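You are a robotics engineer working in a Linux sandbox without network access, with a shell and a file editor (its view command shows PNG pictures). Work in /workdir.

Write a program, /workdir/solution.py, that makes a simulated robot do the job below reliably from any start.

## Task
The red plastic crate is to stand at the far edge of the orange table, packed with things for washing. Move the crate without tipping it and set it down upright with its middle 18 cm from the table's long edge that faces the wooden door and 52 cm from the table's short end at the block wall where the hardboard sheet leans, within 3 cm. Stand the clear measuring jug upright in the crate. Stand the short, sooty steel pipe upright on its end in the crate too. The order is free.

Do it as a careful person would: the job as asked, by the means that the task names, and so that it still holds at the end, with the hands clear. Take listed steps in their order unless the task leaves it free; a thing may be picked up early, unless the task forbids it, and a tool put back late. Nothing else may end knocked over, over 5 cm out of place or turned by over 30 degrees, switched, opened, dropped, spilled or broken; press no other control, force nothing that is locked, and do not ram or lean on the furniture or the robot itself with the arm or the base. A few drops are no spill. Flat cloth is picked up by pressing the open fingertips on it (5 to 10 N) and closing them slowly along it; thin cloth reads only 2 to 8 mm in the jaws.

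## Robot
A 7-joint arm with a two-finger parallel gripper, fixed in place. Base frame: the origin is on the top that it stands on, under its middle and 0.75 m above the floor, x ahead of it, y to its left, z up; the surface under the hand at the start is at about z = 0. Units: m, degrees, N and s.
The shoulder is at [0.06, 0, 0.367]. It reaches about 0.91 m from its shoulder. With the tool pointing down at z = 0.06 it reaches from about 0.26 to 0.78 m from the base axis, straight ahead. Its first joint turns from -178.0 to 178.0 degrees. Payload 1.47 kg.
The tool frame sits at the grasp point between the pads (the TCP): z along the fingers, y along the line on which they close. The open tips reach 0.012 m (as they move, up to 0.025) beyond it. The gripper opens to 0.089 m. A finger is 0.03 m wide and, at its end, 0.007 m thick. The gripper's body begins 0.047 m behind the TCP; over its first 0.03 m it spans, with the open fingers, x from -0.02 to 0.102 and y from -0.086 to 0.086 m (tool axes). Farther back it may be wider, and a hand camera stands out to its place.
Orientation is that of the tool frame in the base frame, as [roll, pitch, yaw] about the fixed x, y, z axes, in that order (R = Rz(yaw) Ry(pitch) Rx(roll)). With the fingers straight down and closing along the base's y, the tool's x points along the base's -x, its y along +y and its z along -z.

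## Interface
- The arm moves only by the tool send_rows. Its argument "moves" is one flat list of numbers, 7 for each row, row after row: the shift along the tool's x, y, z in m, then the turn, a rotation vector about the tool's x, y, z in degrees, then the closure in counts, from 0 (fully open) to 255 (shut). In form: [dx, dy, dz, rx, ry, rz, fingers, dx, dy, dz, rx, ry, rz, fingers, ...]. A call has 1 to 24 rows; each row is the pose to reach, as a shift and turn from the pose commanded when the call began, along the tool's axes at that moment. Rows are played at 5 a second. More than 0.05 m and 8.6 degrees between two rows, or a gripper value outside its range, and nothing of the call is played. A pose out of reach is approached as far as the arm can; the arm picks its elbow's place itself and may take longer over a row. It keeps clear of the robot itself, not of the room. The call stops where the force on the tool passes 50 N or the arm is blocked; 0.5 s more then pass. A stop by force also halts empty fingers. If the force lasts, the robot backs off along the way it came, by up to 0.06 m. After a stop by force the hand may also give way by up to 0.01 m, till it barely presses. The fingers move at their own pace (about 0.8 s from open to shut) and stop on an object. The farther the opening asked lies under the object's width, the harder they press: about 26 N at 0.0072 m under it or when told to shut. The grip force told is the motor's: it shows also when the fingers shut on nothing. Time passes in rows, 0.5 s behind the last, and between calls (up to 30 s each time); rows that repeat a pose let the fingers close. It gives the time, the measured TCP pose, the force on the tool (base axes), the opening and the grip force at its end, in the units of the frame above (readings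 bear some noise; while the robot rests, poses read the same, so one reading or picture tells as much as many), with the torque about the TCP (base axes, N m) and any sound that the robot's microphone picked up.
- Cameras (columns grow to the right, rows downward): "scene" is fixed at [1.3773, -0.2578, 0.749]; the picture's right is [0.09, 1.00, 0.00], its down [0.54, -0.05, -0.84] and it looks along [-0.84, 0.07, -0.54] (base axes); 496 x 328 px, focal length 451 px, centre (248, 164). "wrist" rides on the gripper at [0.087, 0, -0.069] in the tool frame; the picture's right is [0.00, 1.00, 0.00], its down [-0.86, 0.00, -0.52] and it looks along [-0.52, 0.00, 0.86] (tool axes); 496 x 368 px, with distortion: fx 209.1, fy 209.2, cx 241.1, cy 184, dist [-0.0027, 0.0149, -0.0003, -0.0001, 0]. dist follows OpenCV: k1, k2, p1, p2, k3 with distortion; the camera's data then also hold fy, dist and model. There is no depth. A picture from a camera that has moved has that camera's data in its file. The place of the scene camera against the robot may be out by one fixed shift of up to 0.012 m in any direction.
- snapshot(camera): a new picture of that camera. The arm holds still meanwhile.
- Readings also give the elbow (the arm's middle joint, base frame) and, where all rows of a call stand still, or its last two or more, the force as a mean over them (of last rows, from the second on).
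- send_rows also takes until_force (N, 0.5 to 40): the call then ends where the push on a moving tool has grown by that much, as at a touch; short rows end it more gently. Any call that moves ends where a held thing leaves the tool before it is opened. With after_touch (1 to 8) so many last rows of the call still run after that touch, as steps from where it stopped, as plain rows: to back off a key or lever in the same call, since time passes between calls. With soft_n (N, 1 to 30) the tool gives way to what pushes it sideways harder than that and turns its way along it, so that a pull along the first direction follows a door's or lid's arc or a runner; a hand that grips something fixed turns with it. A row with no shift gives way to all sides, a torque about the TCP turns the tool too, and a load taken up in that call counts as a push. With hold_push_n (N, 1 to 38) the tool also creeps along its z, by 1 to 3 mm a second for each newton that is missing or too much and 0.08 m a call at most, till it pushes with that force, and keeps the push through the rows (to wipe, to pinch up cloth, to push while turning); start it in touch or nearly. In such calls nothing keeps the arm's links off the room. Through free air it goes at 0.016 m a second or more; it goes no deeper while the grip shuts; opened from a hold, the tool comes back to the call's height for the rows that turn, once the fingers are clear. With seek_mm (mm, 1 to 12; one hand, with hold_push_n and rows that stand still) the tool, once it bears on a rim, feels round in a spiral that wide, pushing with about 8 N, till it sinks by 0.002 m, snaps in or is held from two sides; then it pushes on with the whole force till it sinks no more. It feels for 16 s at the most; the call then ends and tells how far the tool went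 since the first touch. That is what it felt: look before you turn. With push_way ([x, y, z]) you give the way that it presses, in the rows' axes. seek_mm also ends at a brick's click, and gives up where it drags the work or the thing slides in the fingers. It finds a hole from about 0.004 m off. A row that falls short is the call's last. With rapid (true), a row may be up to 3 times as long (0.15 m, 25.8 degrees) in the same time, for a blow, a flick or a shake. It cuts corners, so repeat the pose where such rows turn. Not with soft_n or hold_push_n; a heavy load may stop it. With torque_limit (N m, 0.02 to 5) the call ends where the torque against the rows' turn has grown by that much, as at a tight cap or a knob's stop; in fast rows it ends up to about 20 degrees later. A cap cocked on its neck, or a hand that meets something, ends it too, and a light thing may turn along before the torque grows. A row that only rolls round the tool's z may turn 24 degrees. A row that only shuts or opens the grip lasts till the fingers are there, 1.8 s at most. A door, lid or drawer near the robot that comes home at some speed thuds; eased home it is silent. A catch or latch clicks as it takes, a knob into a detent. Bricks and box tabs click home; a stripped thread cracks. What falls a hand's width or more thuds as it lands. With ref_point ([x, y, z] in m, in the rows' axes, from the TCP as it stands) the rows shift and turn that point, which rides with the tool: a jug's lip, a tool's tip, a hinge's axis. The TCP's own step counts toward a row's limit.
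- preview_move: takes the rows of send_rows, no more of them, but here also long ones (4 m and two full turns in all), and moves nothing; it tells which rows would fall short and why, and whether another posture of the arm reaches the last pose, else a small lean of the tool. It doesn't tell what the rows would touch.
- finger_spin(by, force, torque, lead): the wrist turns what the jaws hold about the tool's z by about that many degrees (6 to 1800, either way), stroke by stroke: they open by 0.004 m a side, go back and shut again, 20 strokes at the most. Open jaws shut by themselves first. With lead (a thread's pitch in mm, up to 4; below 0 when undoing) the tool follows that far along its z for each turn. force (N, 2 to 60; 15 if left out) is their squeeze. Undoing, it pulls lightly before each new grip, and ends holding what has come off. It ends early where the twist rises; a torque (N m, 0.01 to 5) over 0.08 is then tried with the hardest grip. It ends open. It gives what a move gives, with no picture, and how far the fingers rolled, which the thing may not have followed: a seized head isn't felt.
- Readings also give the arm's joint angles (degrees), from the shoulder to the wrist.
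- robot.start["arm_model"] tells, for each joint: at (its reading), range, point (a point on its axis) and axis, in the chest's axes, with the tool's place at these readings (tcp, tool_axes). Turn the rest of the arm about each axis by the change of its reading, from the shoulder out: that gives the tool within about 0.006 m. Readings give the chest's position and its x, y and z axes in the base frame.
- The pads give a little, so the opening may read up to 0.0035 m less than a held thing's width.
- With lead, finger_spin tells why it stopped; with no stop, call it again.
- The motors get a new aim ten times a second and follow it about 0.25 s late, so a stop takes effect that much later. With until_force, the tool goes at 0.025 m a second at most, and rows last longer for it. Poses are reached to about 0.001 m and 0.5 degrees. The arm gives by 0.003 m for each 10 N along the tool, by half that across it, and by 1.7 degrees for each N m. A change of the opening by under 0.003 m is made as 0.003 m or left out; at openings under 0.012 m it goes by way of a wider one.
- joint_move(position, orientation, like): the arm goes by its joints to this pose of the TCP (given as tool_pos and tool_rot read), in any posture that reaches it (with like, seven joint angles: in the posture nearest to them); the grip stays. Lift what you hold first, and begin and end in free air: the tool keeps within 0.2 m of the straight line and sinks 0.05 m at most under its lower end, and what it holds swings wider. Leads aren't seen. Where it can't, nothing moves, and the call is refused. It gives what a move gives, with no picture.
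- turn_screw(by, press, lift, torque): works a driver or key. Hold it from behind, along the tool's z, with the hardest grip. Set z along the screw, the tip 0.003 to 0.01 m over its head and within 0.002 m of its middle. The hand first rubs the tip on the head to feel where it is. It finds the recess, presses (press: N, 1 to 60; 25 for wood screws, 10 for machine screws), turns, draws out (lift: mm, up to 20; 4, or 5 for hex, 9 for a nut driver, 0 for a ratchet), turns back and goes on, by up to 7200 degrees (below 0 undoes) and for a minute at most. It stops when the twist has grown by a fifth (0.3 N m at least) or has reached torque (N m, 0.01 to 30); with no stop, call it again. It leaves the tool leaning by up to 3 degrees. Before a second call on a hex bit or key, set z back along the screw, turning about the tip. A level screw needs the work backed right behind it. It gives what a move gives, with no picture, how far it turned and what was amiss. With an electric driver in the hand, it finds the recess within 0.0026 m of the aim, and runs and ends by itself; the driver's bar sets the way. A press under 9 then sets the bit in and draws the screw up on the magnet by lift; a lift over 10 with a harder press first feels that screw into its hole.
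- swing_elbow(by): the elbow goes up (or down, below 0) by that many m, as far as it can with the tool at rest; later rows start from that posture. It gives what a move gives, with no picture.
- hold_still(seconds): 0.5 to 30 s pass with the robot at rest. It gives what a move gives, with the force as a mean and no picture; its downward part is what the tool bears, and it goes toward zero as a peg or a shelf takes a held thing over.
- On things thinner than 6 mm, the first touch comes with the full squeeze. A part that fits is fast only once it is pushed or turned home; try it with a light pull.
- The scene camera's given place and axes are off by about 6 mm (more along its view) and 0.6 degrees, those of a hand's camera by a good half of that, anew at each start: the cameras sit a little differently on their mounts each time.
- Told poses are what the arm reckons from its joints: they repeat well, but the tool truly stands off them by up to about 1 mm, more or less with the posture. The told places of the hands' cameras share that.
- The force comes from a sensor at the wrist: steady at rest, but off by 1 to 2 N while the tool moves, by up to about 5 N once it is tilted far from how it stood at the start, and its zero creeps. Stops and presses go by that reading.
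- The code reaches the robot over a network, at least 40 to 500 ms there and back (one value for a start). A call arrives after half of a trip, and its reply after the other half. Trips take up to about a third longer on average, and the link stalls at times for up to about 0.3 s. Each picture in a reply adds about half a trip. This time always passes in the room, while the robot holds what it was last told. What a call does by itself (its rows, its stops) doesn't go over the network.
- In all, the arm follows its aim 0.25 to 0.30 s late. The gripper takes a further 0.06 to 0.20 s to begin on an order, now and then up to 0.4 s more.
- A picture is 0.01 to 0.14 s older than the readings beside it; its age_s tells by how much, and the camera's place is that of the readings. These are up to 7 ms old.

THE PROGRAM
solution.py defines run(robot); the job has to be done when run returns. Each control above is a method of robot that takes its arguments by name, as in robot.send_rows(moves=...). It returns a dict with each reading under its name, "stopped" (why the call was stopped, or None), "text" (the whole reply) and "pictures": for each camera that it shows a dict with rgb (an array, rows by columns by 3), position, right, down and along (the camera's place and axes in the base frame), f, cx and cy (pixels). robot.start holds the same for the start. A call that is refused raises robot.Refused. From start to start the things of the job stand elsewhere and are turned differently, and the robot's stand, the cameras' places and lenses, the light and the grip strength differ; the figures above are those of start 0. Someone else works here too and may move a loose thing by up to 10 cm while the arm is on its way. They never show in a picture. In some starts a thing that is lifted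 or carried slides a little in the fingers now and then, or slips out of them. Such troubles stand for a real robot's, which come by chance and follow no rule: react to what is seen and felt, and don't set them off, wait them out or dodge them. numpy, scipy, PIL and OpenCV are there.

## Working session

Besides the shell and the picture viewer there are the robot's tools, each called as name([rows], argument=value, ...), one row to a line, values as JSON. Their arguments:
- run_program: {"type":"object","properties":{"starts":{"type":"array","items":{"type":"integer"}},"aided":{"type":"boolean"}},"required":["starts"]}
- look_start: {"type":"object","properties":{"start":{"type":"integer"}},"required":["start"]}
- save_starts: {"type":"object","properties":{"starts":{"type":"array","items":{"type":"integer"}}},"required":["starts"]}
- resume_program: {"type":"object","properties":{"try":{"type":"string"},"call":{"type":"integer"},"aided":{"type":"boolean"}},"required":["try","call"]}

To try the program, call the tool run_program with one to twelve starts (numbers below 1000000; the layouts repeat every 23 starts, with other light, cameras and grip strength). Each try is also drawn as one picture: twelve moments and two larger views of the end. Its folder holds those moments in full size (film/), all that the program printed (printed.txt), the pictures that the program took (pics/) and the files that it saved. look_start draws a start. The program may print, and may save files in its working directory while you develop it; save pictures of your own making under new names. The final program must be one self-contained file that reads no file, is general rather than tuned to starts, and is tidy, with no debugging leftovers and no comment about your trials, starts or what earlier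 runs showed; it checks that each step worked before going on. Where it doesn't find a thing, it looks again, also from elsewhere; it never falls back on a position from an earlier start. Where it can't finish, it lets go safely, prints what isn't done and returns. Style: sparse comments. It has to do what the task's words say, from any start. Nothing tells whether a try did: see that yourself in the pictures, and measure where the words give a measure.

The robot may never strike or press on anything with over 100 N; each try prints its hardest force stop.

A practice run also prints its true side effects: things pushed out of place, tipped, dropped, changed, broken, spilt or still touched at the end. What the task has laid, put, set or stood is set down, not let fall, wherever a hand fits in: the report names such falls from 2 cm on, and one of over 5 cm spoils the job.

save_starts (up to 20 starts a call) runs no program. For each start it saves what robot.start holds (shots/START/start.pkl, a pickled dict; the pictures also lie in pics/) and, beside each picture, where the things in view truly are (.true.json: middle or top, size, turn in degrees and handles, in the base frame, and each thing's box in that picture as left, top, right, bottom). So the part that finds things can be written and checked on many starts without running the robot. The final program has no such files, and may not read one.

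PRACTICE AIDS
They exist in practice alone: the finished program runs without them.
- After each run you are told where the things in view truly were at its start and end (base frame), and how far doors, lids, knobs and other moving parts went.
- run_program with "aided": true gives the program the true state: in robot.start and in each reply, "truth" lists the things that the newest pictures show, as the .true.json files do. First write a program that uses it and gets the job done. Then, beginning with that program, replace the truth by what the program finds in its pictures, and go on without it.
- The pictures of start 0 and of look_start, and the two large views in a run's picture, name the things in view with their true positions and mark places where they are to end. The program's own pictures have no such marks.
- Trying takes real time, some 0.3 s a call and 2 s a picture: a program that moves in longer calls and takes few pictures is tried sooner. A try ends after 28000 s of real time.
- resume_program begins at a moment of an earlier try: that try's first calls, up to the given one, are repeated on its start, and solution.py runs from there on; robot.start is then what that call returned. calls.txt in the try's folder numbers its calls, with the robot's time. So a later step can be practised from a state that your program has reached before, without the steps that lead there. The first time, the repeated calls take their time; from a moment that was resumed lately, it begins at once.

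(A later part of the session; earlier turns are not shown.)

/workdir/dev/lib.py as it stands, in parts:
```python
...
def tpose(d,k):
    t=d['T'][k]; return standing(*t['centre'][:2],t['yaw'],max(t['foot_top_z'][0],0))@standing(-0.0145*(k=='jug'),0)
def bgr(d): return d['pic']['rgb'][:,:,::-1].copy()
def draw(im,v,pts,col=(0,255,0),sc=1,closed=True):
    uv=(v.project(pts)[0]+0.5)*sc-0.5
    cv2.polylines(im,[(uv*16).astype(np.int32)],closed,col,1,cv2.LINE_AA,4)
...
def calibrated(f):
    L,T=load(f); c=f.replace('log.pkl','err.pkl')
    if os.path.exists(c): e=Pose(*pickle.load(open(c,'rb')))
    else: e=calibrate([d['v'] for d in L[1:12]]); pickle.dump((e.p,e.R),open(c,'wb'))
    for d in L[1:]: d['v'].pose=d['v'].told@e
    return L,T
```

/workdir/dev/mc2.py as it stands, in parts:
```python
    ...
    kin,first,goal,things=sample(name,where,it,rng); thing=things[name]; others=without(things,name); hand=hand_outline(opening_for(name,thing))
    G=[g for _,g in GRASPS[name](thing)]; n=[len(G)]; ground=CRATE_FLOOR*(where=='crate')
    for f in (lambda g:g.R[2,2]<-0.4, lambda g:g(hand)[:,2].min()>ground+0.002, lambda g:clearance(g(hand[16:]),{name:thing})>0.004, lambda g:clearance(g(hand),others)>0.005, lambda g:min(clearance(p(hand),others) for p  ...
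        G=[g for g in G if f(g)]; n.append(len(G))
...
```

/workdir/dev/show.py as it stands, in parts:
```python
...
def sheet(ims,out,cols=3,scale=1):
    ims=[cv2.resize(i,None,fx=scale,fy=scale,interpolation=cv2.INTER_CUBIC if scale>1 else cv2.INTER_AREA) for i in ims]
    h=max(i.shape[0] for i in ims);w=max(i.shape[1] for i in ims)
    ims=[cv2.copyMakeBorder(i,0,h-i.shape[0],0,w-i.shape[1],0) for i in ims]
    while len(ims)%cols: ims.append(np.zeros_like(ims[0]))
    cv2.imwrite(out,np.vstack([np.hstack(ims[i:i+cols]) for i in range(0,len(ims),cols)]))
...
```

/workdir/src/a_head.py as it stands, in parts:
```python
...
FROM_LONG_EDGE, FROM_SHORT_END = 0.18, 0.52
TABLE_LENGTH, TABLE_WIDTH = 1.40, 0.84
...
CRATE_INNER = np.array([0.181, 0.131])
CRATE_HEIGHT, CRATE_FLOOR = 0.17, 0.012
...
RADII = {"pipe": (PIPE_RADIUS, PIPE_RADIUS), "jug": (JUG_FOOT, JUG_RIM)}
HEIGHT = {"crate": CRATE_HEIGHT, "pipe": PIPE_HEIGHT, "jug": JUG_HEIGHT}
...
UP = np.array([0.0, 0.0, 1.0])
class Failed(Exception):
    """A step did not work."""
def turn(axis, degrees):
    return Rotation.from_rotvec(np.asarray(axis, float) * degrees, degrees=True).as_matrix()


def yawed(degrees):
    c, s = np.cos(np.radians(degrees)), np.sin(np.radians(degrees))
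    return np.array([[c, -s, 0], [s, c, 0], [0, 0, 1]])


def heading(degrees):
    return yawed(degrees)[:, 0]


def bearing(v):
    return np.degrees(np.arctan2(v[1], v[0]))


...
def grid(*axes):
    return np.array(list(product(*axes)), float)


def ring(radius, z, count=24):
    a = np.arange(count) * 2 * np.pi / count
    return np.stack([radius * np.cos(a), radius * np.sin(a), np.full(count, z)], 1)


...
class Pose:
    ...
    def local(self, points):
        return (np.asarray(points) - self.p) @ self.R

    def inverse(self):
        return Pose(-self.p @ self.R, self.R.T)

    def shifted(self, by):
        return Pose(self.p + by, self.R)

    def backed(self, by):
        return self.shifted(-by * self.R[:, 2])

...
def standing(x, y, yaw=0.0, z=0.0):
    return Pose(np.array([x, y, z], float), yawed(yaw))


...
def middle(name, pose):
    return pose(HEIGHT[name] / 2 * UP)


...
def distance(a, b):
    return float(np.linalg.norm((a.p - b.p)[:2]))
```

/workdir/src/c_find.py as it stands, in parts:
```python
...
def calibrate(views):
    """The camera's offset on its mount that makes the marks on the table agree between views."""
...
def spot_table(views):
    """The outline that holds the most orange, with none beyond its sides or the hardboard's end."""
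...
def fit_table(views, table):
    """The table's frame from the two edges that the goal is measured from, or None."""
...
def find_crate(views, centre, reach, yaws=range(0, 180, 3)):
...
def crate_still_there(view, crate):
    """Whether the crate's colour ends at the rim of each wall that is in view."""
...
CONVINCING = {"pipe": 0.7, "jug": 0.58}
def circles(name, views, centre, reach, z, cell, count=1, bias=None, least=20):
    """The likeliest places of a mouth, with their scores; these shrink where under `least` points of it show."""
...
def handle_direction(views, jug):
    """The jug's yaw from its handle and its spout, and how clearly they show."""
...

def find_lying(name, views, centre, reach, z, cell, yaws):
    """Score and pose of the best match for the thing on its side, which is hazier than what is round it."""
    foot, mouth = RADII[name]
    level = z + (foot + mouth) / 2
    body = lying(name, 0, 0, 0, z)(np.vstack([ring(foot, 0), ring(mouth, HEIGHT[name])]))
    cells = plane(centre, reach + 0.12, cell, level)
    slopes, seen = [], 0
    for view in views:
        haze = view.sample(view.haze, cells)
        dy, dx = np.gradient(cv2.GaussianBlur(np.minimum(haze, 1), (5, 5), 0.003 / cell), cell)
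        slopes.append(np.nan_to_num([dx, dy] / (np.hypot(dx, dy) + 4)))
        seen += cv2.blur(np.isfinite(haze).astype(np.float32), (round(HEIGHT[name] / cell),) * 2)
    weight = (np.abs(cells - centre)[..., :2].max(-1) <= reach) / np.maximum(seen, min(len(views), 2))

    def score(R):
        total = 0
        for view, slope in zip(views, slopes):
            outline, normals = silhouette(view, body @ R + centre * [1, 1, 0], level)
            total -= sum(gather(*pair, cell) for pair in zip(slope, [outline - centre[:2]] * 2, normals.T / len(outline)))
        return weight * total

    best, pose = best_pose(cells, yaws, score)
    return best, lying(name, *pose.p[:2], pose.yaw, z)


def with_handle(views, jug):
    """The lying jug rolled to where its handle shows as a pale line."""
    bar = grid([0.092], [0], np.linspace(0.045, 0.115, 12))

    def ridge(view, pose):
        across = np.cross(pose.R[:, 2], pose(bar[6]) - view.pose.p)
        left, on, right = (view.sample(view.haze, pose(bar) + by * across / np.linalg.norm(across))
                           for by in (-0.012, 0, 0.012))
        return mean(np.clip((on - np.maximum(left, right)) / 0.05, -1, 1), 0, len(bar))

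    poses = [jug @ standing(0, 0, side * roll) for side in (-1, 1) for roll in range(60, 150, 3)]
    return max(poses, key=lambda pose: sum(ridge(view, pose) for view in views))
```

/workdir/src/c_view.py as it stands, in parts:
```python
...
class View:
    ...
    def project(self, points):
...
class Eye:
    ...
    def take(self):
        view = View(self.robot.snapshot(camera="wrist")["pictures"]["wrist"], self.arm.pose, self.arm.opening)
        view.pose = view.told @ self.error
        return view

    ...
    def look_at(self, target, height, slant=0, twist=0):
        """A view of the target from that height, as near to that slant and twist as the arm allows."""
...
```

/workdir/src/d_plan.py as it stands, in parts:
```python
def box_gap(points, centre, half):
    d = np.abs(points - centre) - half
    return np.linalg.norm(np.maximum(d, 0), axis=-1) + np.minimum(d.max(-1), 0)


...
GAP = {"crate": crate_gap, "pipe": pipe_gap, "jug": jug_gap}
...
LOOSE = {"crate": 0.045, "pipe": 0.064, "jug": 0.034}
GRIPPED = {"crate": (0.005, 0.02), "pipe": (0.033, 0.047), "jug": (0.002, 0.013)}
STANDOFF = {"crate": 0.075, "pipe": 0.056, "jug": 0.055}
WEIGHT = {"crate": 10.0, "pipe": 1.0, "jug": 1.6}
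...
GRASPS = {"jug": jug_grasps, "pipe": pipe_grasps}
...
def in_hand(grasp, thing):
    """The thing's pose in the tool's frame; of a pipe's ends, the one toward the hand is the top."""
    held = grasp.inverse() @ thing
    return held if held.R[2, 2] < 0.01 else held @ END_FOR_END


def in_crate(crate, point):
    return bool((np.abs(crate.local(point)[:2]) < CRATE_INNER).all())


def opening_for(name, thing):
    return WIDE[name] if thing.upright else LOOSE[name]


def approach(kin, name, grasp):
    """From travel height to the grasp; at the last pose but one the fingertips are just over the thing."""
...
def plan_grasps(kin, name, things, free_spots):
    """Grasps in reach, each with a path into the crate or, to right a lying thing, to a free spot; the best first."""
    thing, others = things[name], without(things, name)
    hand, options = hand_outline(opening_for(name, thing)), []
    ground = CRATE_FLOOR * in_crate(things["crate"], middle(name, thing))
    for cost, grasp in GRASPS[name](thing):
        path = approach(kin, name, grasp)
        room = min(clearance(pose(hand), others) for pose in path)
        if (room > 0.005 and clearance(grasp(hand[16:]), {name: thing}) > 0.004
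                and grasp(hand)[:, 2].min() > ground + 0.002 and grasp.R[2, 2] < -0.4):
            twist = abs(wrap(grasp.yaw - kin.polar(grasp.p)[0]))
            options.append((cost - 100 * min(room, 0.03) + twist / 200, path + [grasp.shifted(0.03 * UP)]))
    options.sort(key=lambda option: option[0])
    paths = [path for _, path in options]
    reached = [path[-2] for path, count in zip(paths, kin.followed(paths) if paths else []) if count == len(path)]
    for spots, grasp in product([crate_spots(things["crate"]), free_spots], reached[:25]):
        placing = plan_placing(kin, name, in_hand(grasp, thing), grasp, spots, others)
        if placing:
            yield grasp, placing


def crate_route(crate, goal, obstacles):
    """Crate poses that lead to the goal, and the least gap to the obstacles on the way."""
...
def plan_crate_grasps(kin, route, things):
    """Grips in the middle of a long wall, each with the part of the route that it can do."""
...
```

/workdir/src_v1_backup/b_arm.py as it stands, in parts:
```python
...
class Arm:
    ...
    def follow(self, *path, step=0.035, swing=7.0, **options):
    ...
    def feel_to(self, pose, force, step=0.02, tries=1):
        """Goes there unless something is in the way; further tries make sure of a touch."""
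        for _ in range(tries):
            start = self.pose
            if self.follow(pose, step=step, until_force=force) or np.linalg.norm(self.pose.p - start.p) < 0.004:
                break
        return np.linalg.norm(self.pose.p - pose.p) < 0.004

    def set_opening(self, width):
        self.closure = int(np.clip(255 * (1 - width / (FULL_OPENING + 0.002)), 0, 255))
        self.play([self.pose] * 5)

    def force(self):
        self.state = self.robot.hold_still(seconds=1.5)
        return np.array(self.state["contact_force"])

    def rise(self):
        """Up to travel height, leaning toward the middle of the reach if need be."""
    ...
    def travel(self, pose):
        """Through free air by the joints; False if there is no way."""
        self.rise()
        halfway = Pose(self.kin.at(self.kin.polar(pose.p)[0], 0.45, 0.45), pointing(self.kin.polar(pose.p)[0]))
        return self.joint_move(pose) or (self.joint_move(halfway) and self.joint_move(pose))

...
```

```bash
cd /workdir; cat > src/e_job.py <<'EOF'
class Job:
    def __init__(self, robot):
        self.arm = Arm(robot)
        self.kin = self.arm.kin
        self.eye = Eye(robot, self.arm)
        self.table = self.goal = None
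        self.things, self.missed, self.lost = {}, {}, set()
        self.free_spots = []
        self.sweeps = 0

    def look_round(self):
        self.sweeps += 1
        return self.eye.look_round(-20 * (self.sweeps % 2 == 0))

    def survey(self):
        views = self.look_round()
        rough = spot_table(views)
        for x, y, height, twist in ((-0.1, -0.7, 0.6, 0), (-0.1, -0.3, 0.6, 0), (-0.5, -0.45, 0.46, 45),
                                    (-0.85, -0.45, 0.46, -45)):
            views.append(self.eye.look_at(rough([x, y, 0]), height, 10, twist))
        self.eye.calibrate(views)
        self.table = fit_table(views, rough) or fit_table(views, spot_table(views))
        if self.table is None:
            raise Failed("the table's edges are not to be made out")
        self.goal = self.table @ standing(-FROM_SHORT_END, -FROM_LONG_EDGE, 90)
        self.things = {name: guess for name in GAP for guess in self.search(name, views)[:1]}

    def search(self, name, views):
        """Likely places of a thing anywhere on the table."""
        half = np.array([TABLE_LENGTH, TABLE_WIDTH]) / 2
        centre = self.table([*-half, 0])
        if name == "crate":
            return [crate for crate in [find_crate(views, centre, 0.7)] if crate]
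        peaks = circles(name, views, centre, 0.8, 0.0, 0.004, 3,
                        lambda cells: -1.0 * (box_gap(self.table.local(cells)[..., :2], -half, half) > 0))
        return [pose for _, pose in peaks]

    def guesses(self, name):
        if name in self.things:
            yield self.things[name]
        yield from self.search(name, self.look_round())

    def ground(self, point):
        return ground(self.things["crate"], point)

    def find_standing(self, name, views, place):
        score, rough = circles(name, views, place, 0.15, self.ground(place), 0.002,
                               bias=lambda cells: 0.15 * (np.linalg.norm((cells - place)[..., :2], axis=-1) < 0.015))[0]
        if score < CONVINCING[name]:
            return None
        thing = circles(name, views, rough.p, 0.012, self.ground(rough.p), 0.001)[0][1]
        if name == "jug":
            yaw, clarity = handle_direction(views, thing)
            return Pose(thing.p, yawed(yaw)) if clarity > 0.25 or len(views) > 1 else None
        return thing

    def find_fallen(self, name, views, place):
        fits = [fit_lying(name, [view], place, 0.25, 0.0, 0.004, range(0, 360, 6)) for view in views]
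        score, rough = max(fits, key=lambda fit: fit[0])
        if score < 0.5:
            return None
        place = middle(name, rough)
        views = [self.eye.look_at(place, 0.42, slant, twist) for slant, twist in ((0, 0), (20, 45), (20, -45))]
        return find_lying(name, views, place, self.ground(place))

    def locate(self, name):
        """Finds a thing anew: at its last place, from above and from aside, then all over the table."""
        self.lost.add(name)
        for guess in self.guesses(name):
            place, views, found = middle(name, guess), [], None
            for slant, twist in ((0, 0), (20, 45)):
                views.append(self.eye.look_at(place, 0.58 if name == "crate" else 0.46, slant, twist))
                found = find_crate(views, place, 0.16) if name == "crate" else self.find_standing(name, views, place)
                if found:
                    break
            if not found and name != "crate":
                found = self.find_fallen(name, views, place)
            if found:
                self.things[name] = found
                self.lost.discard(name)
                return found
        raise Failed(f"the {name} is not to be seen")

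    def still_there(self, name, refine):
        view, thing = self.eye.take(), self.things[name]
        if name == "crate":
            return crate_still_there(view, thing)
        score, seen = circles(name, [view], thing.p, 0.01, thing.p[2], 0.001, least=12)[0]
        if refine and score > 0.55:
            self.things[name] = Pose(seen.p, thing.R)
        return score > 0.38

    def reach(self, name, grasp):
        """Brings the open hand round the thing, looking on the way whether it is still there."""
        arm, planned = self.arm, self.things[name]
        # A thing that was missed from close by, yet then found in the same place, is just hard to see there.
        wary = name not in self.missed or distance(self.missed[name], planned) > 0.012
        high, _, near, over, _ = approach(self.kin, name, grasp)
        arm.set_opening(opening_for(name, planned))
        for stop in (high, near, over, grasp):
            pose = stop.shifted(self.things[name].p - planned.p)
            visible = planned.upright and not (stop is grasp and name == "crate")
            if stop is not high and not arm.feel_to(pose, 6):
                trouble = f"the hand met something on its way to the {name}"
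            elif not visible or self.still_there(name, stop is not grasp) or not wary:
                continue
            else:
                self.missed[name] = planned
                trouble = f"the {name} is not where it was"
            if stop is not high:
                arm.follow(arm.pose.backed(0.05), step=0.015)
            raise Failed(trouble)

    def holds(self, name):
        low, high = GRIPPED[name]
        return low < self.arm.opening < high

    def bears(self, name, empty):
        return empty[2] - self.arm.force()[2] > 0.45 * WEIGHT[name]

    def release(self, name):
        self.arm.set_opening(max(LOOSE[name], self.arm.opening + 0.012))
        self.arm.follow(self.arm.pose.backed(STANDOFF[name] + 0.012), step=0.015)
        self.arm.rise()

    def move_crate(self, route):
        arm, crate = self.arm, self.things["crate"]
        for grip, count in plan_crate_grasps(self.kin, route, self.things):
            if arm.travel(approach(self.kin, "crate", crate @ grip)[0]):
                break
        else:
            raise Failed("no way to grip the crate")
        self.reach("crate", crate @ grip)
        empty = arm.force()
        arm.set_opening(0)
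        shut, reached = arm.opening, crate
        if not self.holds("crate"):
            self.release("crate")
            raise Failed("the crate's wall is not in the grip")

        # The crate's weight prises the jaws apart; leaning the hand by as much keeps it level.
        lean = 0.0
        for height in (0.004, 0.007, 0.009, 0.011, 0.013, 0.017):
            lean = min(lean + 3.5, 5.5 + 1440 * max(arm.opening - shut, 0), 13)
            tool = Pose(grip.p + height * UP, turn([-np.sign(grip.p[1]), 0, 0], lean) @ grip.R)
            arm.follow(crate @ tool, step=0.003, swing=1.5)
        if self.bears("crate", empty):
            arm.follow(*[pose @ tool for pose in route[2:count]], step=0.016, swing=2, until_force=7)
            reached = min(route, key=lambda pose: distance(pose @ tool, arm.pose))
        slipped = not self.bears("crate", empty)
        if not slipped:
            arm.follow(arm.pose.shifted(-0.025 * UP), step=0.002, until_force=6)
        arm.follow(Pose(arm.pose.p - 0.002 * UP, (reached @ grip).R), swing=2.5)
        for name in [name for name in GRASPS if self.inside(name)] + ["crate"]:
            self.things[name] = reached @ crate.inverse() @ self.things[name]
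        self.free_spots += list(crate(grid([-0.12, 0, 0.12], [-0.07, 0.07], [0])))
        self.release("crate")
        if slipped:
            raise Failed("the crate slipped")

    def set_down(self, name, end):
        """Lowers the held thing until it stands; False if it meets nothing at about that height."""
        arm = self.arm
        if arm.pose.p[2] > end.p[2] + 0.035 and not arm.feel_to(end.shifted(0.03 * UP), 4, tries=3):
            return self.holds(name) and arm.pose.p[2] < end.p[2] + 0.06
        return not arm.feel_to(end.shifted(-0.025 * UP), 4, step=0.002, tries=3) and self.holds(name)

    def pack(self, name):
        arm, thing = self.arm, self.things[name]
        for grasp, (_, *aloft, _, end) in plan_grasps(self.kin, name, self.things, self.free_spots):
            if arm.travel(approach(self.kin, name, grasp)[0]):
                break
        else:
            raise Failed(f"no way to grip the {name}")
        self.reach(name, grasp)
        grasp, empty = arm.pose, arm.force()
        held, low = in_hand(grasp, self.things[name]), grasp.shifted(0.03 * UP)
        arm.set_opening(0)
        if not self.holds(name):
            self.release(name)
            raise Failed(f"the {name} is not in the grip")
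        if not (arm.follow(low, step=0.008) and self.bears(name, empty)):
            if self.holds(name):
                self.set_down(name, grasp)
            self.release(name)
            raise Failed(f"the {name} did not come up")
        done = arm.follow(*aloft, step=0.03) and self.holds(name)
        if done and thing.upright and crate_still_there(self.eye.take(), self.things["crate"]):
            done = arm.follow(end.shifted(0.03 * UP), step=0.02)
        done = done and self.set_down(name, end)
        if not done and self.holds(name):
            back = [low, *aloft][::-1]
            nearest = min(range(len(back)), key=lambda i: (round(distance(back[i], arm.pose), 2), -back[i].p[2]))
            arm.follow(*back[nearest:], step=0.03)
            self.set_down(name, grasp)
        below = arm.pose @ held
        self.things[name] = standing(*below.p[:2], below.yaw, self.ground(below.p))
        if thing.upright:
            self.free_spots.append(thing.p)
        self.release(name)
        if not done:
            raise Failed(f"the {name} did not get into the crate")

    def step(self):
        """Does the next thing that fresh looks show to be missing; True when there is none."""
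        if self.goal is None:
            self.survey()
        crate = self.locate("crate")
        names = sorted(GRASPS, key=lambda name: name in self.lost)
        if distance(crate, self.goal) > (0.02 if any(map(self.inside, names)) else 0.012):
            for name in names:
                self.locate(name)
            outside = {name: self.things[name] for name in names if not self.inside(name)}
            route, gap = crate_route(crate, self.goal, outside)
            if gap > 0.012:
                self.move_crate(route)
            else:
                self.pack(min(outside, key=lambda name: crate_route(crate, self.goal, {name: outside[name]})[1]))
            return False
        for name in names:
            if not (self.locate(name).upright and self.inside(name)):
                self.pack(name)
                return False
        return True

    def inside(self, name):
        return name in self.things and self.ground(middle(name, self.things[name])) > 0

    def left_undone(self):
        seen = self.things.keys() - self.lost
        if "crate" not in seen:
            return ["the crate was not found"]
        undone = [f"the {name} does not stand in the crate" for name in GRASPS
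                  if not (name in seen and self.inside(name) and self.things[name].upright)]
        return ["the crate is not at its place"] * (distance(self.things["crate"], self.goal) > 0.03) + undone


def run(robot):
    job = Job(robot)
    setbacks = 0
    for _ in range(24):
        try:
            if job.step():
                return
        except (Failed, robot.Refused) as reason:
            print("Setback:", reason)
            setbacks += 1
            if setbacks == 12:
                break
    job.arm.rise()
    print("Not done:", "; ".join(job.left_undone()) or "the last check")
EOF
python - <<'EOF'
def sub(f,a,b):
    s=open(f).read(); assert s.count(a)==1,(f,a,s.count(a)); open(f,'w').write(s.replace(a,b))
sub('src/d_plan.py','''def in_crate(crate, point):
    return bool((np.abs(crate.local(point)[:2]) < CRATE_INNER).all())
''','''def ground(crate, point):
    return CRATE_FLOOR if (np.abs(crate.local(point)[:2]) < CRATE_INNER).all() else 0.0
''')
sub('src/d_plan.py','''    ground = CRATE_FLOOR * in_crate(things["crate"], middle(name, thing))
''','''    floor = ground(things["crate"], middle(name, thing))
''')
sub('src/d_plan.py','> ground + 0.002','> floor + 0.002')
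sub('src/c_find.py','def find_lying(name, views, centre','def fit_lying(name, views, centre')
sub('src/c_find.py','bar = grid([0.092]','bar = grid([0.096]')
open('src/c_find.py','a').write('''

def find_lying(name, views, place, z):
    _, rough = fit_lying(name, views, place, 0.04, z, 0.003, range(0, 360, 6))
    yaws = bearing(rough.R[:, 2]) + np.arange(-6, 7, 1.5)
    score, thing = fit_lying(name, views, middle(name, rough), 0.01, z, 0.0015, yaws)
    if score < {"pipe": 0.72, "jug": 0.5}[name]:
        return None
    return with_handle(views, thing) if name == "jug" else thing
''')
EOF
sed -i 's/in_crate(goal,\([a-z]*\(\[-1\]\.p\)\?\))/ground(goal,\1)/g' dev/mc_lying.py dev/mc2.py; sed -i 's/ground=CRATE_FLOOR/gr=CRATE_FLOOR/; s/>ground+/>gr+/' dev/mc2.py
cat > dev/drop.py <<'EOF'

import sys as _s
_play=Arm.play; _dropped=set(); _rng=None; DROP=dict(share=(0.3,1.0),names=('jug',),tilt=25)
def _sabotage(self,poses,**o):
    global _rng
    fr=_s._getframe(2); name=fr.f_locals.get('name')
    if _rng is None: _rng=np.random.default_rng(int(1e4*abs(sum(self.robot.start['pictures']['wrist']['position'])))+int(self.robot.start['pictures']['wrist']['rgb'].sum())%1000)
    if fr.f_code.co_name=='pack' and self.closure==255 and len(poses)>12 and name not in _dropped and name in DROP['names']:
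        _dropped.add(name); k=int(len(poses)*min(1,_rng.uniform(DROP['share'][0],2*DROP['share'][1]-DROP['share'][0])))
        _play(self,poses[:k]); p=self.pose
        _play(self,[Pose(p.p,turn(heading(a),DROP['tilt']*s)@p.R) for a in [_rng.uniform(0,360)] for s in (.25,.5,.75,1)])
        self.set_opening(0.06 if name=='pipe' else 0.025); self.set_opening(0)
        return False
    return _play(self,poses,**o)
Arm.play=_sabotage
EOF
dev/build.sh drop; cat dev/report.py
```

```text
1171 lines
import sys,glob,pickle,re,numpy as np
for d in sorted(sum((glob.glob(a) for a in sys.argv[1:]),[])):
    L=pickle.load(open(d+'/log.pkl','rb')); tr=open(d+'/trace.txt').read(); T={}
    for x in L:
        for t in x.get('truth') or []: T[t['name']]=t
    st=T['bare back strip']; a=np.radians(st['yaw']); R=np.array([[np.cos(a),-np.sin(a)],[np.sin(a),np.cos(a)]])
    e=(np.array(T['plastic crate']['centre'][:2])-st['top'][:2])@R-[0.33,-0.04]
    tl={k:[float(m) for m in re.findall(r'\|'+k+r' \(\[[^\]]*\], [^,]*, ([-\d.]+)',tr)] for k in('crate','pipe','jug')}
    n=int(d.split('start')[1])
    print(d[5:],f'L{n%23}','err',(1000*e).round(),'maxtilt',{k[0]:max(v) for k,v in tl.items()},'end',[v[-1] for v in tl.values()],'pics',len(L),'refused',tr.count('REFUSED'),re.findall(r'STOP (?!stopped in row \d+: the force on the tool changed)(.{0,60})',tr),re.findall(r'sound.{0,40}',tr))
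```

run_program(starts=[210,212,214,216,218,219,221,223], aided=true)

```text
start 210: the program ran to its end; ended at 436 s after 211 calls; force stops 0; side effects: measuring jug tipped; picture: runs/017_start210/film.png
truly, at the start (base frame, m): plastic crate middle [0.32, -0.379, 0.085], turned 45.0 degrees; bare back strip top [0.304, -0.304, 0.0], turned -45.0 degrees; measuring jug middle [0.209, -0.752, 0.073], turned -53.0 degrees; crate top [0.32, -0.379, 0.012], turned 45.0 degrees; steel pipe mould middle [-0.005, -0.276, 0.058], turned -120.0 degrees
truly, at the end (base frame, m): plastic crate middle [0.505, -0.569, 0.085], turned 45.0 degrees; bare back strip top [0.304, -0.304, 0.0], turned -45.0 degrees; measuring jug middle [0.107, -0.848, 0.048], turned -62.0 degrees; steel pipe mould middle [-0.005, -0.276, 0.058], turned -120.0 degrees; starch lump middle [0.002, -0.661, 0.004], turned 105.0 degrees
Setback: the jug did not get into the crate
Setback: no way to grip the jug
Setback: no way to grip the jug
Setback: no way to grip the jug
Setback: no way to grip the jug
Setback: no way to grip the jug
Setback: no way to grip the jug
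Setback: no way to grip the jug
Setback: no way to grip the jug
Setback: no way to grip the jug
Setback: no way to grip the jug
Setback: no way to grip the jug
Not done: the jug does not stand in the crate; the pipe does not stand in the crate

start 212: the program ran to its end; ended at 353 s after 206 calls; force stops 0; side effects: measuring jug tipped; measuring jug was dropped, not set down; measuring jug was let fall 18 cm into its place; picture: runs/017_start212/film.png
truly, at the start (base frame, m): plastic crate middle [0.529, -0.04, 0.085], turned 90.0 degrees; bare back strip top [0.33, 0.0, 0.0], turned 0.0 degrees; measuring jug middle [0.75, -0.34, 0.073], turned -160.0 degrees; crate top [0.529, -0.04, 0.012], turned 90.0 degrees; steel pipe mould middle [0.239, -0.279, 0.058], turned -78.0 degrees
truly, at the end (base frame, m): plastic crate middle [0.666, -0.043, 0.085], turned 90.0 degrees; bare back strip top [0.33, 0.0, 0.0], turned 0.0 degrees; measuring jug middle [0.63, -0.09, 0.06], turned -86.0 degrees; crate top [0.666, -0.043, 0.012], turned 90.0 degrees; steel pipe mould middle [0.239, -0.279, 0.058], turned -78.0 degrees
Setback: the jug did not get into the crate
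Setback: no way to grip the jug
Setback: no way to grip the jug
Setback: no way to grip the jug
Setback: no way to grip the jug
Setback: no way to grip the jug
Setback: no way to grip the jug
Setback: no way to grip the jug
Setback: no way to grip the jug
Setback: no way to grip the jug
Setback: no way to grip the jug
Setback: no way to grip the jug
Not done: the jug does not stand in the crate; the pipe does not stand in the crate

start 214: the program ran to its end; ended at 372 s after 192 calls; force stops 0; side effects: none; picture: runs/017_start214/film.png
truly, at the start (base frame, m): plastic crate middle [0.586, 0.212, 0.085], turned 0.0 degrees; bare back strip top [0.6, 0.17, 0.0], turned -90.0 degrees; measuring jug middle [0.273, -0.239, 0.073], turned 79.0 degrees; crate top [0.586, 0.212, 0.012], turned 0.0 degrees; steel pipe mould middle [0.188, 0.14, 0.058], turned 88.0 degrees
truly, at the end (base frame, m): plastic crate middle [0.557, -0.155, 0.085], turned 0.0 degrees; bare back strip top [0.6, 0.17, 0.0], turned -90.0 degrees; measuring jug middle [0.638, -0.142, 0.085], turned 60.0 degrees; crate top [0.557, -0.155, 0.012], turned 0.0 degrees; steel pipe mould middle [0.468, -0.103, 0.07], turned -13.0 degrees
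Setback: the crate is not where it was
Setback: the jug is not where it was
Setback: the jug did not get into the crate
Setback: the jug is not where it was
Setback: the pipe is not where it was

start 216: the program ran to its end; ended at 407 s after 208 calls; force stops 0; side effects: measuring jug tipped; measuring jug was dropped, not set down; picture: runs/017_start216/film.png
truly, at the start (base frame, m): plastic crate middle [0.291, -0.376, 0.085], turned 45.0 degrees; bare back strip top [0.304, -0.304, 0.0], turned -45.0 degrees; measuring jug middle [0.229, -0.759, 0.073], turned 148.0 degrees; crate top [0.291, -0.376, 0.012], turned 45.0 degrees; steel pipe mould middle [0.025, -0.598, 0.058], turned -99.0 degrees; charcoal lump middle [-0.078, -0.526, 0.004], turned -45.0 degrees; starch lump middle [0.002, -0.661, 0.004], turned 105.0 degrees; pink spatula middle [-0.162, -0.651, 0.003], turned 53.0 degrees; pink rice paddle middle [-0.29, -0.538, 0.066], turned 125.0 degrees; purple mixing bowl middle [-0.314, -0.504, 0.055], turned -45.0 degrees; starch lump middle [-0.065, -0.733, 0.003], turned 55.0 degrees
truly, at the end (base frame, m): plastic crate middle [0.503, -0.569, 0.085], turned 45.0 degrees; bare back strip top [0.304, -0.304, 0.0], turned -45.0 degrees; measuring jug middle [0.498, -0.501, 0.06], turned 68.0 degrees; crate top [0.503, -0.569, 0.012], turned 45.0 degrees; steel pipe mould middle [0.025, -0.598, 0.058], turned -99.0 degrees
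Setback: the jug is not where it was
Setback: the jug did not get into the crate
Setback: no way to grip the jug
Setback: no way to grip the jug
Setback: no way to grip the jug
Setback: no way to grip the jug
Setback: no way to grip the jug
Setback: no way to grip the jug
Setback: no way to grip the jug
Setback: no way to grip the jug
Setback: no way to grip the jug
Setback: no way to grip the jug
Not done: the jug does not stand in the crate; the pipe does not stand in the crate

start 218: the program ran to its end; ended at 384 s after 240 calls; force stops 0; side effects: measuring jug tipped; picture: runs/017_start218/film.png
truly, at the start (base frame, m): plastic crate middle [0.571, -0.012, 0.085], turned 90.0 degrees; bare back strip top [0.43, 0.0, 0.0], turned 0.0 degrees; measuring jug middle [0.789, -0.403, 0.073], turned 17.0 degrees; crate top [0.571, -0.012, 0.012], turned 90.0 degrees; steel pipe mould middle [0.444, -0.351, 0.058], turned 112.0 degrees
truly, at the end (base frame, m): plastic crate middle [0.764, -0.05, 0.085], turned 89.0 degrees; bare back strip top [0.43, 0.0, 0.0], turned 0.0 degrees; measuring jug middle [0.707, -0.62, 0.048], turned -3.0 degrees; crate top [0.764, -0.05, 0.012], turned 89.0 degrees; steel pipe mould middle [0.444, -0.351, 0.058], turned 112.0 degrees; starch lump middle [0.469, -0.466, 0.004], turned 150.0 degrees; pink serving spoon middle [0.89, -0.6, 0.007], turned 0.0 degrees; charcoal lump middle [0.408, -0.589, 0.003], turned 0.0 degrees
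Setback: the jug did not get into the crate
Setback: no way to grip the jug
Setback: no way to grip the jug
Setback: no way to grip the jug
Setback: no way to grip the jug
Setback: no way to grip the jug
Setback: no way to grip the jug
Setback: no way to grip the jug
Setback: no way to grip the jug
Setback: no way to grip the jug
Setback: no way to grip the jug
Setback: no way to grip the jug
Not done: the jug does not stand in the crate; the pipe does not stand in the crate

start 219: the program ran to its end; ended at 302 s after 143 calls; force stops 0; side effects: measuring jug was let fall 4 cm into its place; picture: runs/017_start219/film.png
truly, at the start (base frame, m): plastic crate middle [0.454, -0.118, 0.085], turned 90.0 degrees; bare back strip top [0.33, 0.0, 0.0], turned 0.0 degrees; measuring jug middle [0.708, -0.463, 0.073], turned 161.0 degrees; crate top [0.454, -0.118, 0.012], turned 90.0 degrees; steel pipe mould middle [0.314, -0.438, 0.058], turned 119.0 degrees; charcoal lump middle [0.217, -0.427, 0.004], turned 0.0 degrees; starch lump middle [0.369, -0.466, 0.004], turned 150.0 degrees
truly, at the end (base frame, m): plastic crate middle [0.66, -0.047, 0.085], turned 90.0 degrees; bare back strip top [0.33, 0.0, 0.0], turned 0.0 degrees; measuring jug middle [0.606, -0.015, 0.085], turned 157.0 degrees; crate top [0.66, -0.047, 0.012], turned 90.0 degrees; steel pipe mould middle [0.684, -0.157, 0.07], turned -114.0 degrees
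Setback: the jug did not get into the crate
Setback: no way to grip the jug
Setback: the jug did not get into the crate

start 221: the program ran to its end; ended at 349 s after 208 calls; force stops 0; side effects: measuring jug tipped; measuring jug was dropped, not set down; measuring jug was let fall 23 cm into its place; picture: runs/017_start221/film.png
truly, at the start (base frame, m): plastic crate middle [0.604, -0.048, 0.085], turned 90.0 degrees; bare back strip top [0.43, 0.0, 0.0], turned 0.0 degrees; measuring jug middle [0.672, -0.39, 0.073], turned -11.0 degrees; crate top [0.604, -0.048, 0.012], turned 90.0 degrees; steel pipe mould middle [0.334, -0.336, 0.058], turned -26.0 degrees
truly, at the end (base frame, m): plastic crate middle [0.762, -0.044, 0.085], turned 90.0 degrees; bare back strip top [0.43, 0.0, 0.0], turned 0.0 degrees; measuring jug middle [0.818, -0.096, 0.06], turned -86.0 degrees; crate top [0.762, -0.044, 0.012], turned 90.0 degrees; steel pipe mould middle [0.334, -0.336, 0.058], turned -26.0 degrees
Setback: the jug is not where it was
Setback: the jug did not get into the crate
Setback: no way to grip the jug
Setback: no way to grip the jug
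Setback: no way to grip the jug
Setback: no way to grip the jug
Setback: no way to grip the jug
Setback: no way to grip the jug
Setback: no way to grip the jug
Setback: no way to grip the jug
Setback: no way to grip the jug
Setback: no way to grip the jug
Not done: the jug does not stand in the crate; the pipe does not stand in the crate

start 223: the program ran to its end; ended at 238 s after 108 calls; force stops 0; side effects: measuring jug was dropped, not set down; measuring jug was let fall 19 cm into its place; picture: runs/017_start223/film.png
truly, at the start (base frame, m): plastic crate middle [0.491, 0.314, 0.085], turned 0.0 degrees; bare back strip top [0.6, 0.17, 0.0], turned -90.0 degrees; measuring jug middle [0.24, -0.16, 0.073], turned -108.0 degrees; crate top [0.491, 0.314, 0.012], turned 0.0 degrees; steel pipe mould middle [0.292, -0.005, 0.058], turned -20.0 degrees; pink spatula middle [0.025, 0.254, 0.003], turned 8.0 degrees
truly, at the end (base frame, m): plastic crate middle [0.553, -0.155, 0.085], turned 1.0 degrees; bare back strip top [0.6, 0.17, 0.0], turned -90.0 degrees; measuring jug middle [0.506, -0.227, 0.085], turned -1.0 degrees; crate top [0.553, -0.155, 0.012], turned 1.0 degrees; steel pipe mould middle [0.622, -0.159, 0.07], turned -94.0 degrees
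Setback: the jug did not get into the crate
```

```bash
cd /workdir; grep -n "jug" runs/017_start219/trace.txt | sed -n 14,75p | cut -c1-210; cat > dev/lying_test.py <<'EOF'
exec(open('dev/lib.py').read())
def lying_cases(pattern,n='jug'):
    for f in sorted(glob.glob(pattern)):
        L,T=calibrated(f); last=None
        for i,d in enumerate(L[1:-2],1):
            if all(x['tag'].startswith('look_at<') and ('find_fallen' in x['tag'] or 'locate' not in x['tag'] and 'survey' not in x['tag']) for x in L[i:i+3]) and L[i+2]['T'][n] and L[i+2]['T'][n].get('tilt',0)>20:
                t=L[i+2]['T'][n]
                if last is not None and np.linalg.norm(np.array(t['centre'])-last)<0.01: continue
                if f.startswith('runs/015'): i+=1
                last=np.array(t['centre']); yield f[5:-8],L[i:i+3],t,ground(tpose(d,'crate'),last)
if __name__=='__main__':
  ims=[]
  for tag,D,t,z in lying_cases(sys.argv[1]):
    c=np.array(t['centre']); V=[d['v'] for d in D]; n='jug'
    p=find_lying(n,V,c,z)
    if p is None: print(tag,'none'); continue
    print(tag,z,t['tilt'],f"centre {1000*p.local(c)-[14.5,0,72.5]} handle {1000*p.local(t['handles'][0])}")
    for d in D:
        u=d['v'].project(c)[0].astype(int); im=cv2.resize(bgr(d),None,fx=2,fy=2)
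        if d is not D[2]:
          for r,h in zip(RADII[n],(0,HEIGHT[n])): draw(im,d['v'],p(ring(r,h)),sc=2)
          draw(im,d['v'],p(np.array([[.096,0,.045],[.096,0,.115]])),sc=2)
        ims.append(cv2.copyMakeBorder(im,150,150,150,150,0)[2*u[1]:2*u[1]+300,2*u[0]:2*u[0]+300])
  sheet(ims,'/tmp/sheet.png',6,0.85)
EOF
python dev/lying_test.py 'runs/017*/log.pkl'
```

```text
63:63 snaps still_there:jug<reach:jug<pack:jug #22
64:64 hold_ force<pack:jug<step:jug t137 [0.7393, -0.4135, 0.1283] F[-0.2, 0.1, -0.1] o0.0488
65:65 send_ _sabotage:jug<set_opening<pack:jug t139 [0.7394, -0.4135, 0.1282] F[0.0, -0.2, -0.2] o0.0069 |jug ([0.711, -0.465, 0.074], 164.0, 2, -0.001)
66:66 send_ _sabotage:jug<pack:jug<step:jug t141 [0.7394, -0.4128, 0.158] F[0.2, 0.1, -1.9] o0.0064 |jug ([0.713, -0.465, 0.102], 165.0, 3, 0.023)
67:67 hold_ force<bears:jug<pack:jug t143 [0.7394, -0.413, 0.1581] F[0.2, 0.3, -1.9] o0.0064
68:68 send_ _sabotage:jug<pack:jug<step:jug t148 [0.6774, -0.179, 0.3388] F[0.2, 0.3, -1.8] o0.0064 |jug ([0.676, -0.238, 0.283], -171.0, 4, 0.204)
69:69 send_ _sabotage:jug<pack:jug<step:jug t149 [0.6772, -0.1795, 0.3384] F[0.0, 0.1, -1.9] o0.0064 |jug ([0.652, -0.239, 0.289], -170.0, 22, 0.188)
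70:70 send_ _sabotage:jug<set_opening<_sabotage:jug t152 [0.6774, -0.1794, 0.3388] F[0.3, 0.5, -0.3] o0.0248 |jug ([0.636, -0.227, 0.243], -180.0, 1, 0.169)
71:71 send_ _sabotage:jug<set_opening<_sabotage:jug t154 [0.6773, -0.1794, 0.3387] F[0.0, 0.2, -0.4] o0.0 |jug ([0.608, -0.041, 0.06], 177.0, 86, -0.037)
72:72 send_ _sabotage:jug<set_opening<release:jug t156 [0.6773, -0.1794, 0.3387] F[0.1, 0.0, -0.4] o0.0329
73:73 send_ _sabotage:jug<release:jug<pack:jug t158 [0.6808, -0.1762, 0.3978] F[0.1, 0.1, -0.6] o0.0329
76:76 joint travel<look_at<locate:jug t164 [0.5768, -0.2161, 0.3641] F[0.1, 0.2, -0.5] o0.0329
77:77 snaps look_at<locate:jug<step:jug #24
78:78 joint travel<look_at<locate:jug t168 [0.4802, -0.2989, 0.3505] F[0.1, 0.0, -0.3] o0.0329
79:79 snaps look_at<locate:jug<step:jug #25
80:80 joint travel<look_at<find_fallen:jug t172 [0.5651, 0.0038, 0.325] F[0.2, -0.2, -0.2] o0.0329
81:81 snaps look_at<find_fallen:jug<locate:jug #26
82:82 joint travel<look_at<find_fallen:jug t176 [0.5136, -0.106, 0.3109] F[0.2, 0.0, -0.3] o0.0329
83:83 snaps look_at<find_fallen:jug<locate:jug #27
84:84 joint travel<look_at<find_fallen:jug t181 [0.5119, 0.1115, 0.3112] F[0.1, 0.2, -0.3] o0.0329
85:85 snaps look_at<find_fallen:jug<locate:jug #28
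88:88 joint travel<look_at<locate:jug t188 [0.5652, -0.0374, 0.3646] F[0.3, 0.1, -0.4] o0.0329
89:89 snaps look_at<locate:jug<step:jug #30
90:90 joint travel<look_at<locate:jug t192 [0.4975, -0.1486, 0.3514] F[0.3, 0.2, 0.1] o0.0329
91:91 snaps look_at<locate:jug<step:jug #31
92:92 joint travel<look_at<find_fallen:jug t196 [0.5691, -0.0301, 0.3243] F[-0.3, -0.3, -0.9] o0.0329
93:93 snaps look_at<find_fallen:jug<locate:jug #32
94:94 joint travel<look_at<find_fallen:jug t200 [0.5113, -0.136, 0.3113] F[0.5, 0.0, -0.1] o0.0329
95:95 snaps look_at<find_fallen:jug<locate:jug #33
96:96 joint travel<look_at<find_fallen:jug t205 [0.5233, 0.082, 0.3109] F[0.8, 0.1, -0.1] o0.0329
97:97 snaps look_at<find_fallen:jug<locate:jug #34
98:98 joint travel<pack:jug<step:jug t210 [0.6181, 0.0689, 0.2892] F[0.0, -0.1, 0.0] o0.0329
99:99 send_ _sabotage:jug<set_opening<reach:jug t212 [0.6182, 0.0689, 0.2895] F[0.1, 0.0, -0.2] o0.0329
100:100 send_ _sabotage<feel_to<reach:jug t217 [0.6172, 0.0693, 0.1743] F[0.2, 0.3, 0.0] o0.0329
101:101 send_ _sabotage<feel_to<reach:jug t220 [0.6019, 0.055, 0.1471] F[0.0, 0.1, 0.0] o0.0329
102:102 send_ _sabotage<feel_to<reach:jug t223 [0.5769, 0.0332, 0.1029] F[-0.1, -0.1, 0.0] o0.0329
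103:103 hold_ force<pack:jug<step:jug t225 [0.5767, 0.0332, 0.1026] F[0.1, 0.2, -0.1] o0.0329
104:104 send_ _sabotage:jug<set_opening<pack:jug t228 [0.5779, 0.0331, 0.1041] F[0.3, -0.5, 2.9] o0.0071 |jug ([0.61, -0.041, 0.061], 178.0, 86, -0.035)
105:105 send_ _sabotage:jug<pack:jug<step:jug t229 [0.5761, 0.0333, 0.1311] F[0.1, 0.0, -1.8] o0.0071 |jug ([0.608, -0.039, 0.087], 178.0, 86, -0.009)
106:106 hold_ force<bears:jug<pack:jug t232 [0.5762, 0.0332, 0.131] F[0.1, -0.2, -1.7] o0.0071 |jug ([0.609, -0.039, 0.086], 178.0, 86, -0.01)
107:107 send_ _sabotage:jug<pack:jug<step:jug t234 [0.5768, 0.0333, 0.2617] F[0.0, 0.0, 0.2] o0.0 STOP stopped in row 5: the held thing left the tool; the commanded pose is  |crate ([0.66, -0.047, 0.085], 90.0,
108:108 send_ _sabotage:jug<set_opening<release:jug t236 [0.5767, 0.0332, 0.2621] F[0.0, 0.1, -0.2] o0.0329
109:109 send_ _sabotage:jug<release:jug<pack:jug t238 [0.608, 0.0606, 0.3151] F[0.4, 0.1, -0.1] o0.0329
112:112 joint travel<look_at<locate:jug t243 [0.562, -0.101, 0.3643] F[0.1, 0.0, -0.7] o0.0329
113:113 snaps look_at<locate:jug<step:jug #36
140:140 joint travel<look_at<locate:jug t299 [0.5624, -0.0191, 0.365] F[-0.1, -0.5, -0.2] o0.0633
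141:141 snaps look_at<locate:jug<step:jug #44
017_start210 0.0 86 centre [ 0.6    0.811 -1.353] handle [95.542 -2.253 75.355]
017_start212 0.012 86 centre [1.44  0.101 1.071] handle [95.392 -7.651 79.922]
017_start216 0.012 86 centre [ 1.845 -0.224 -2.878] handle [ 96.063 -11.271  69.62 ]
017_start218 none
017_start219 0.012 86 centre [-0.064  1.313 -1.546] handle [94.316  2.349 73.202]
017_start221 0.012 86 centre [ 2.778 -0.889 -1.781] handle [97.863  6.122 73.883]
```

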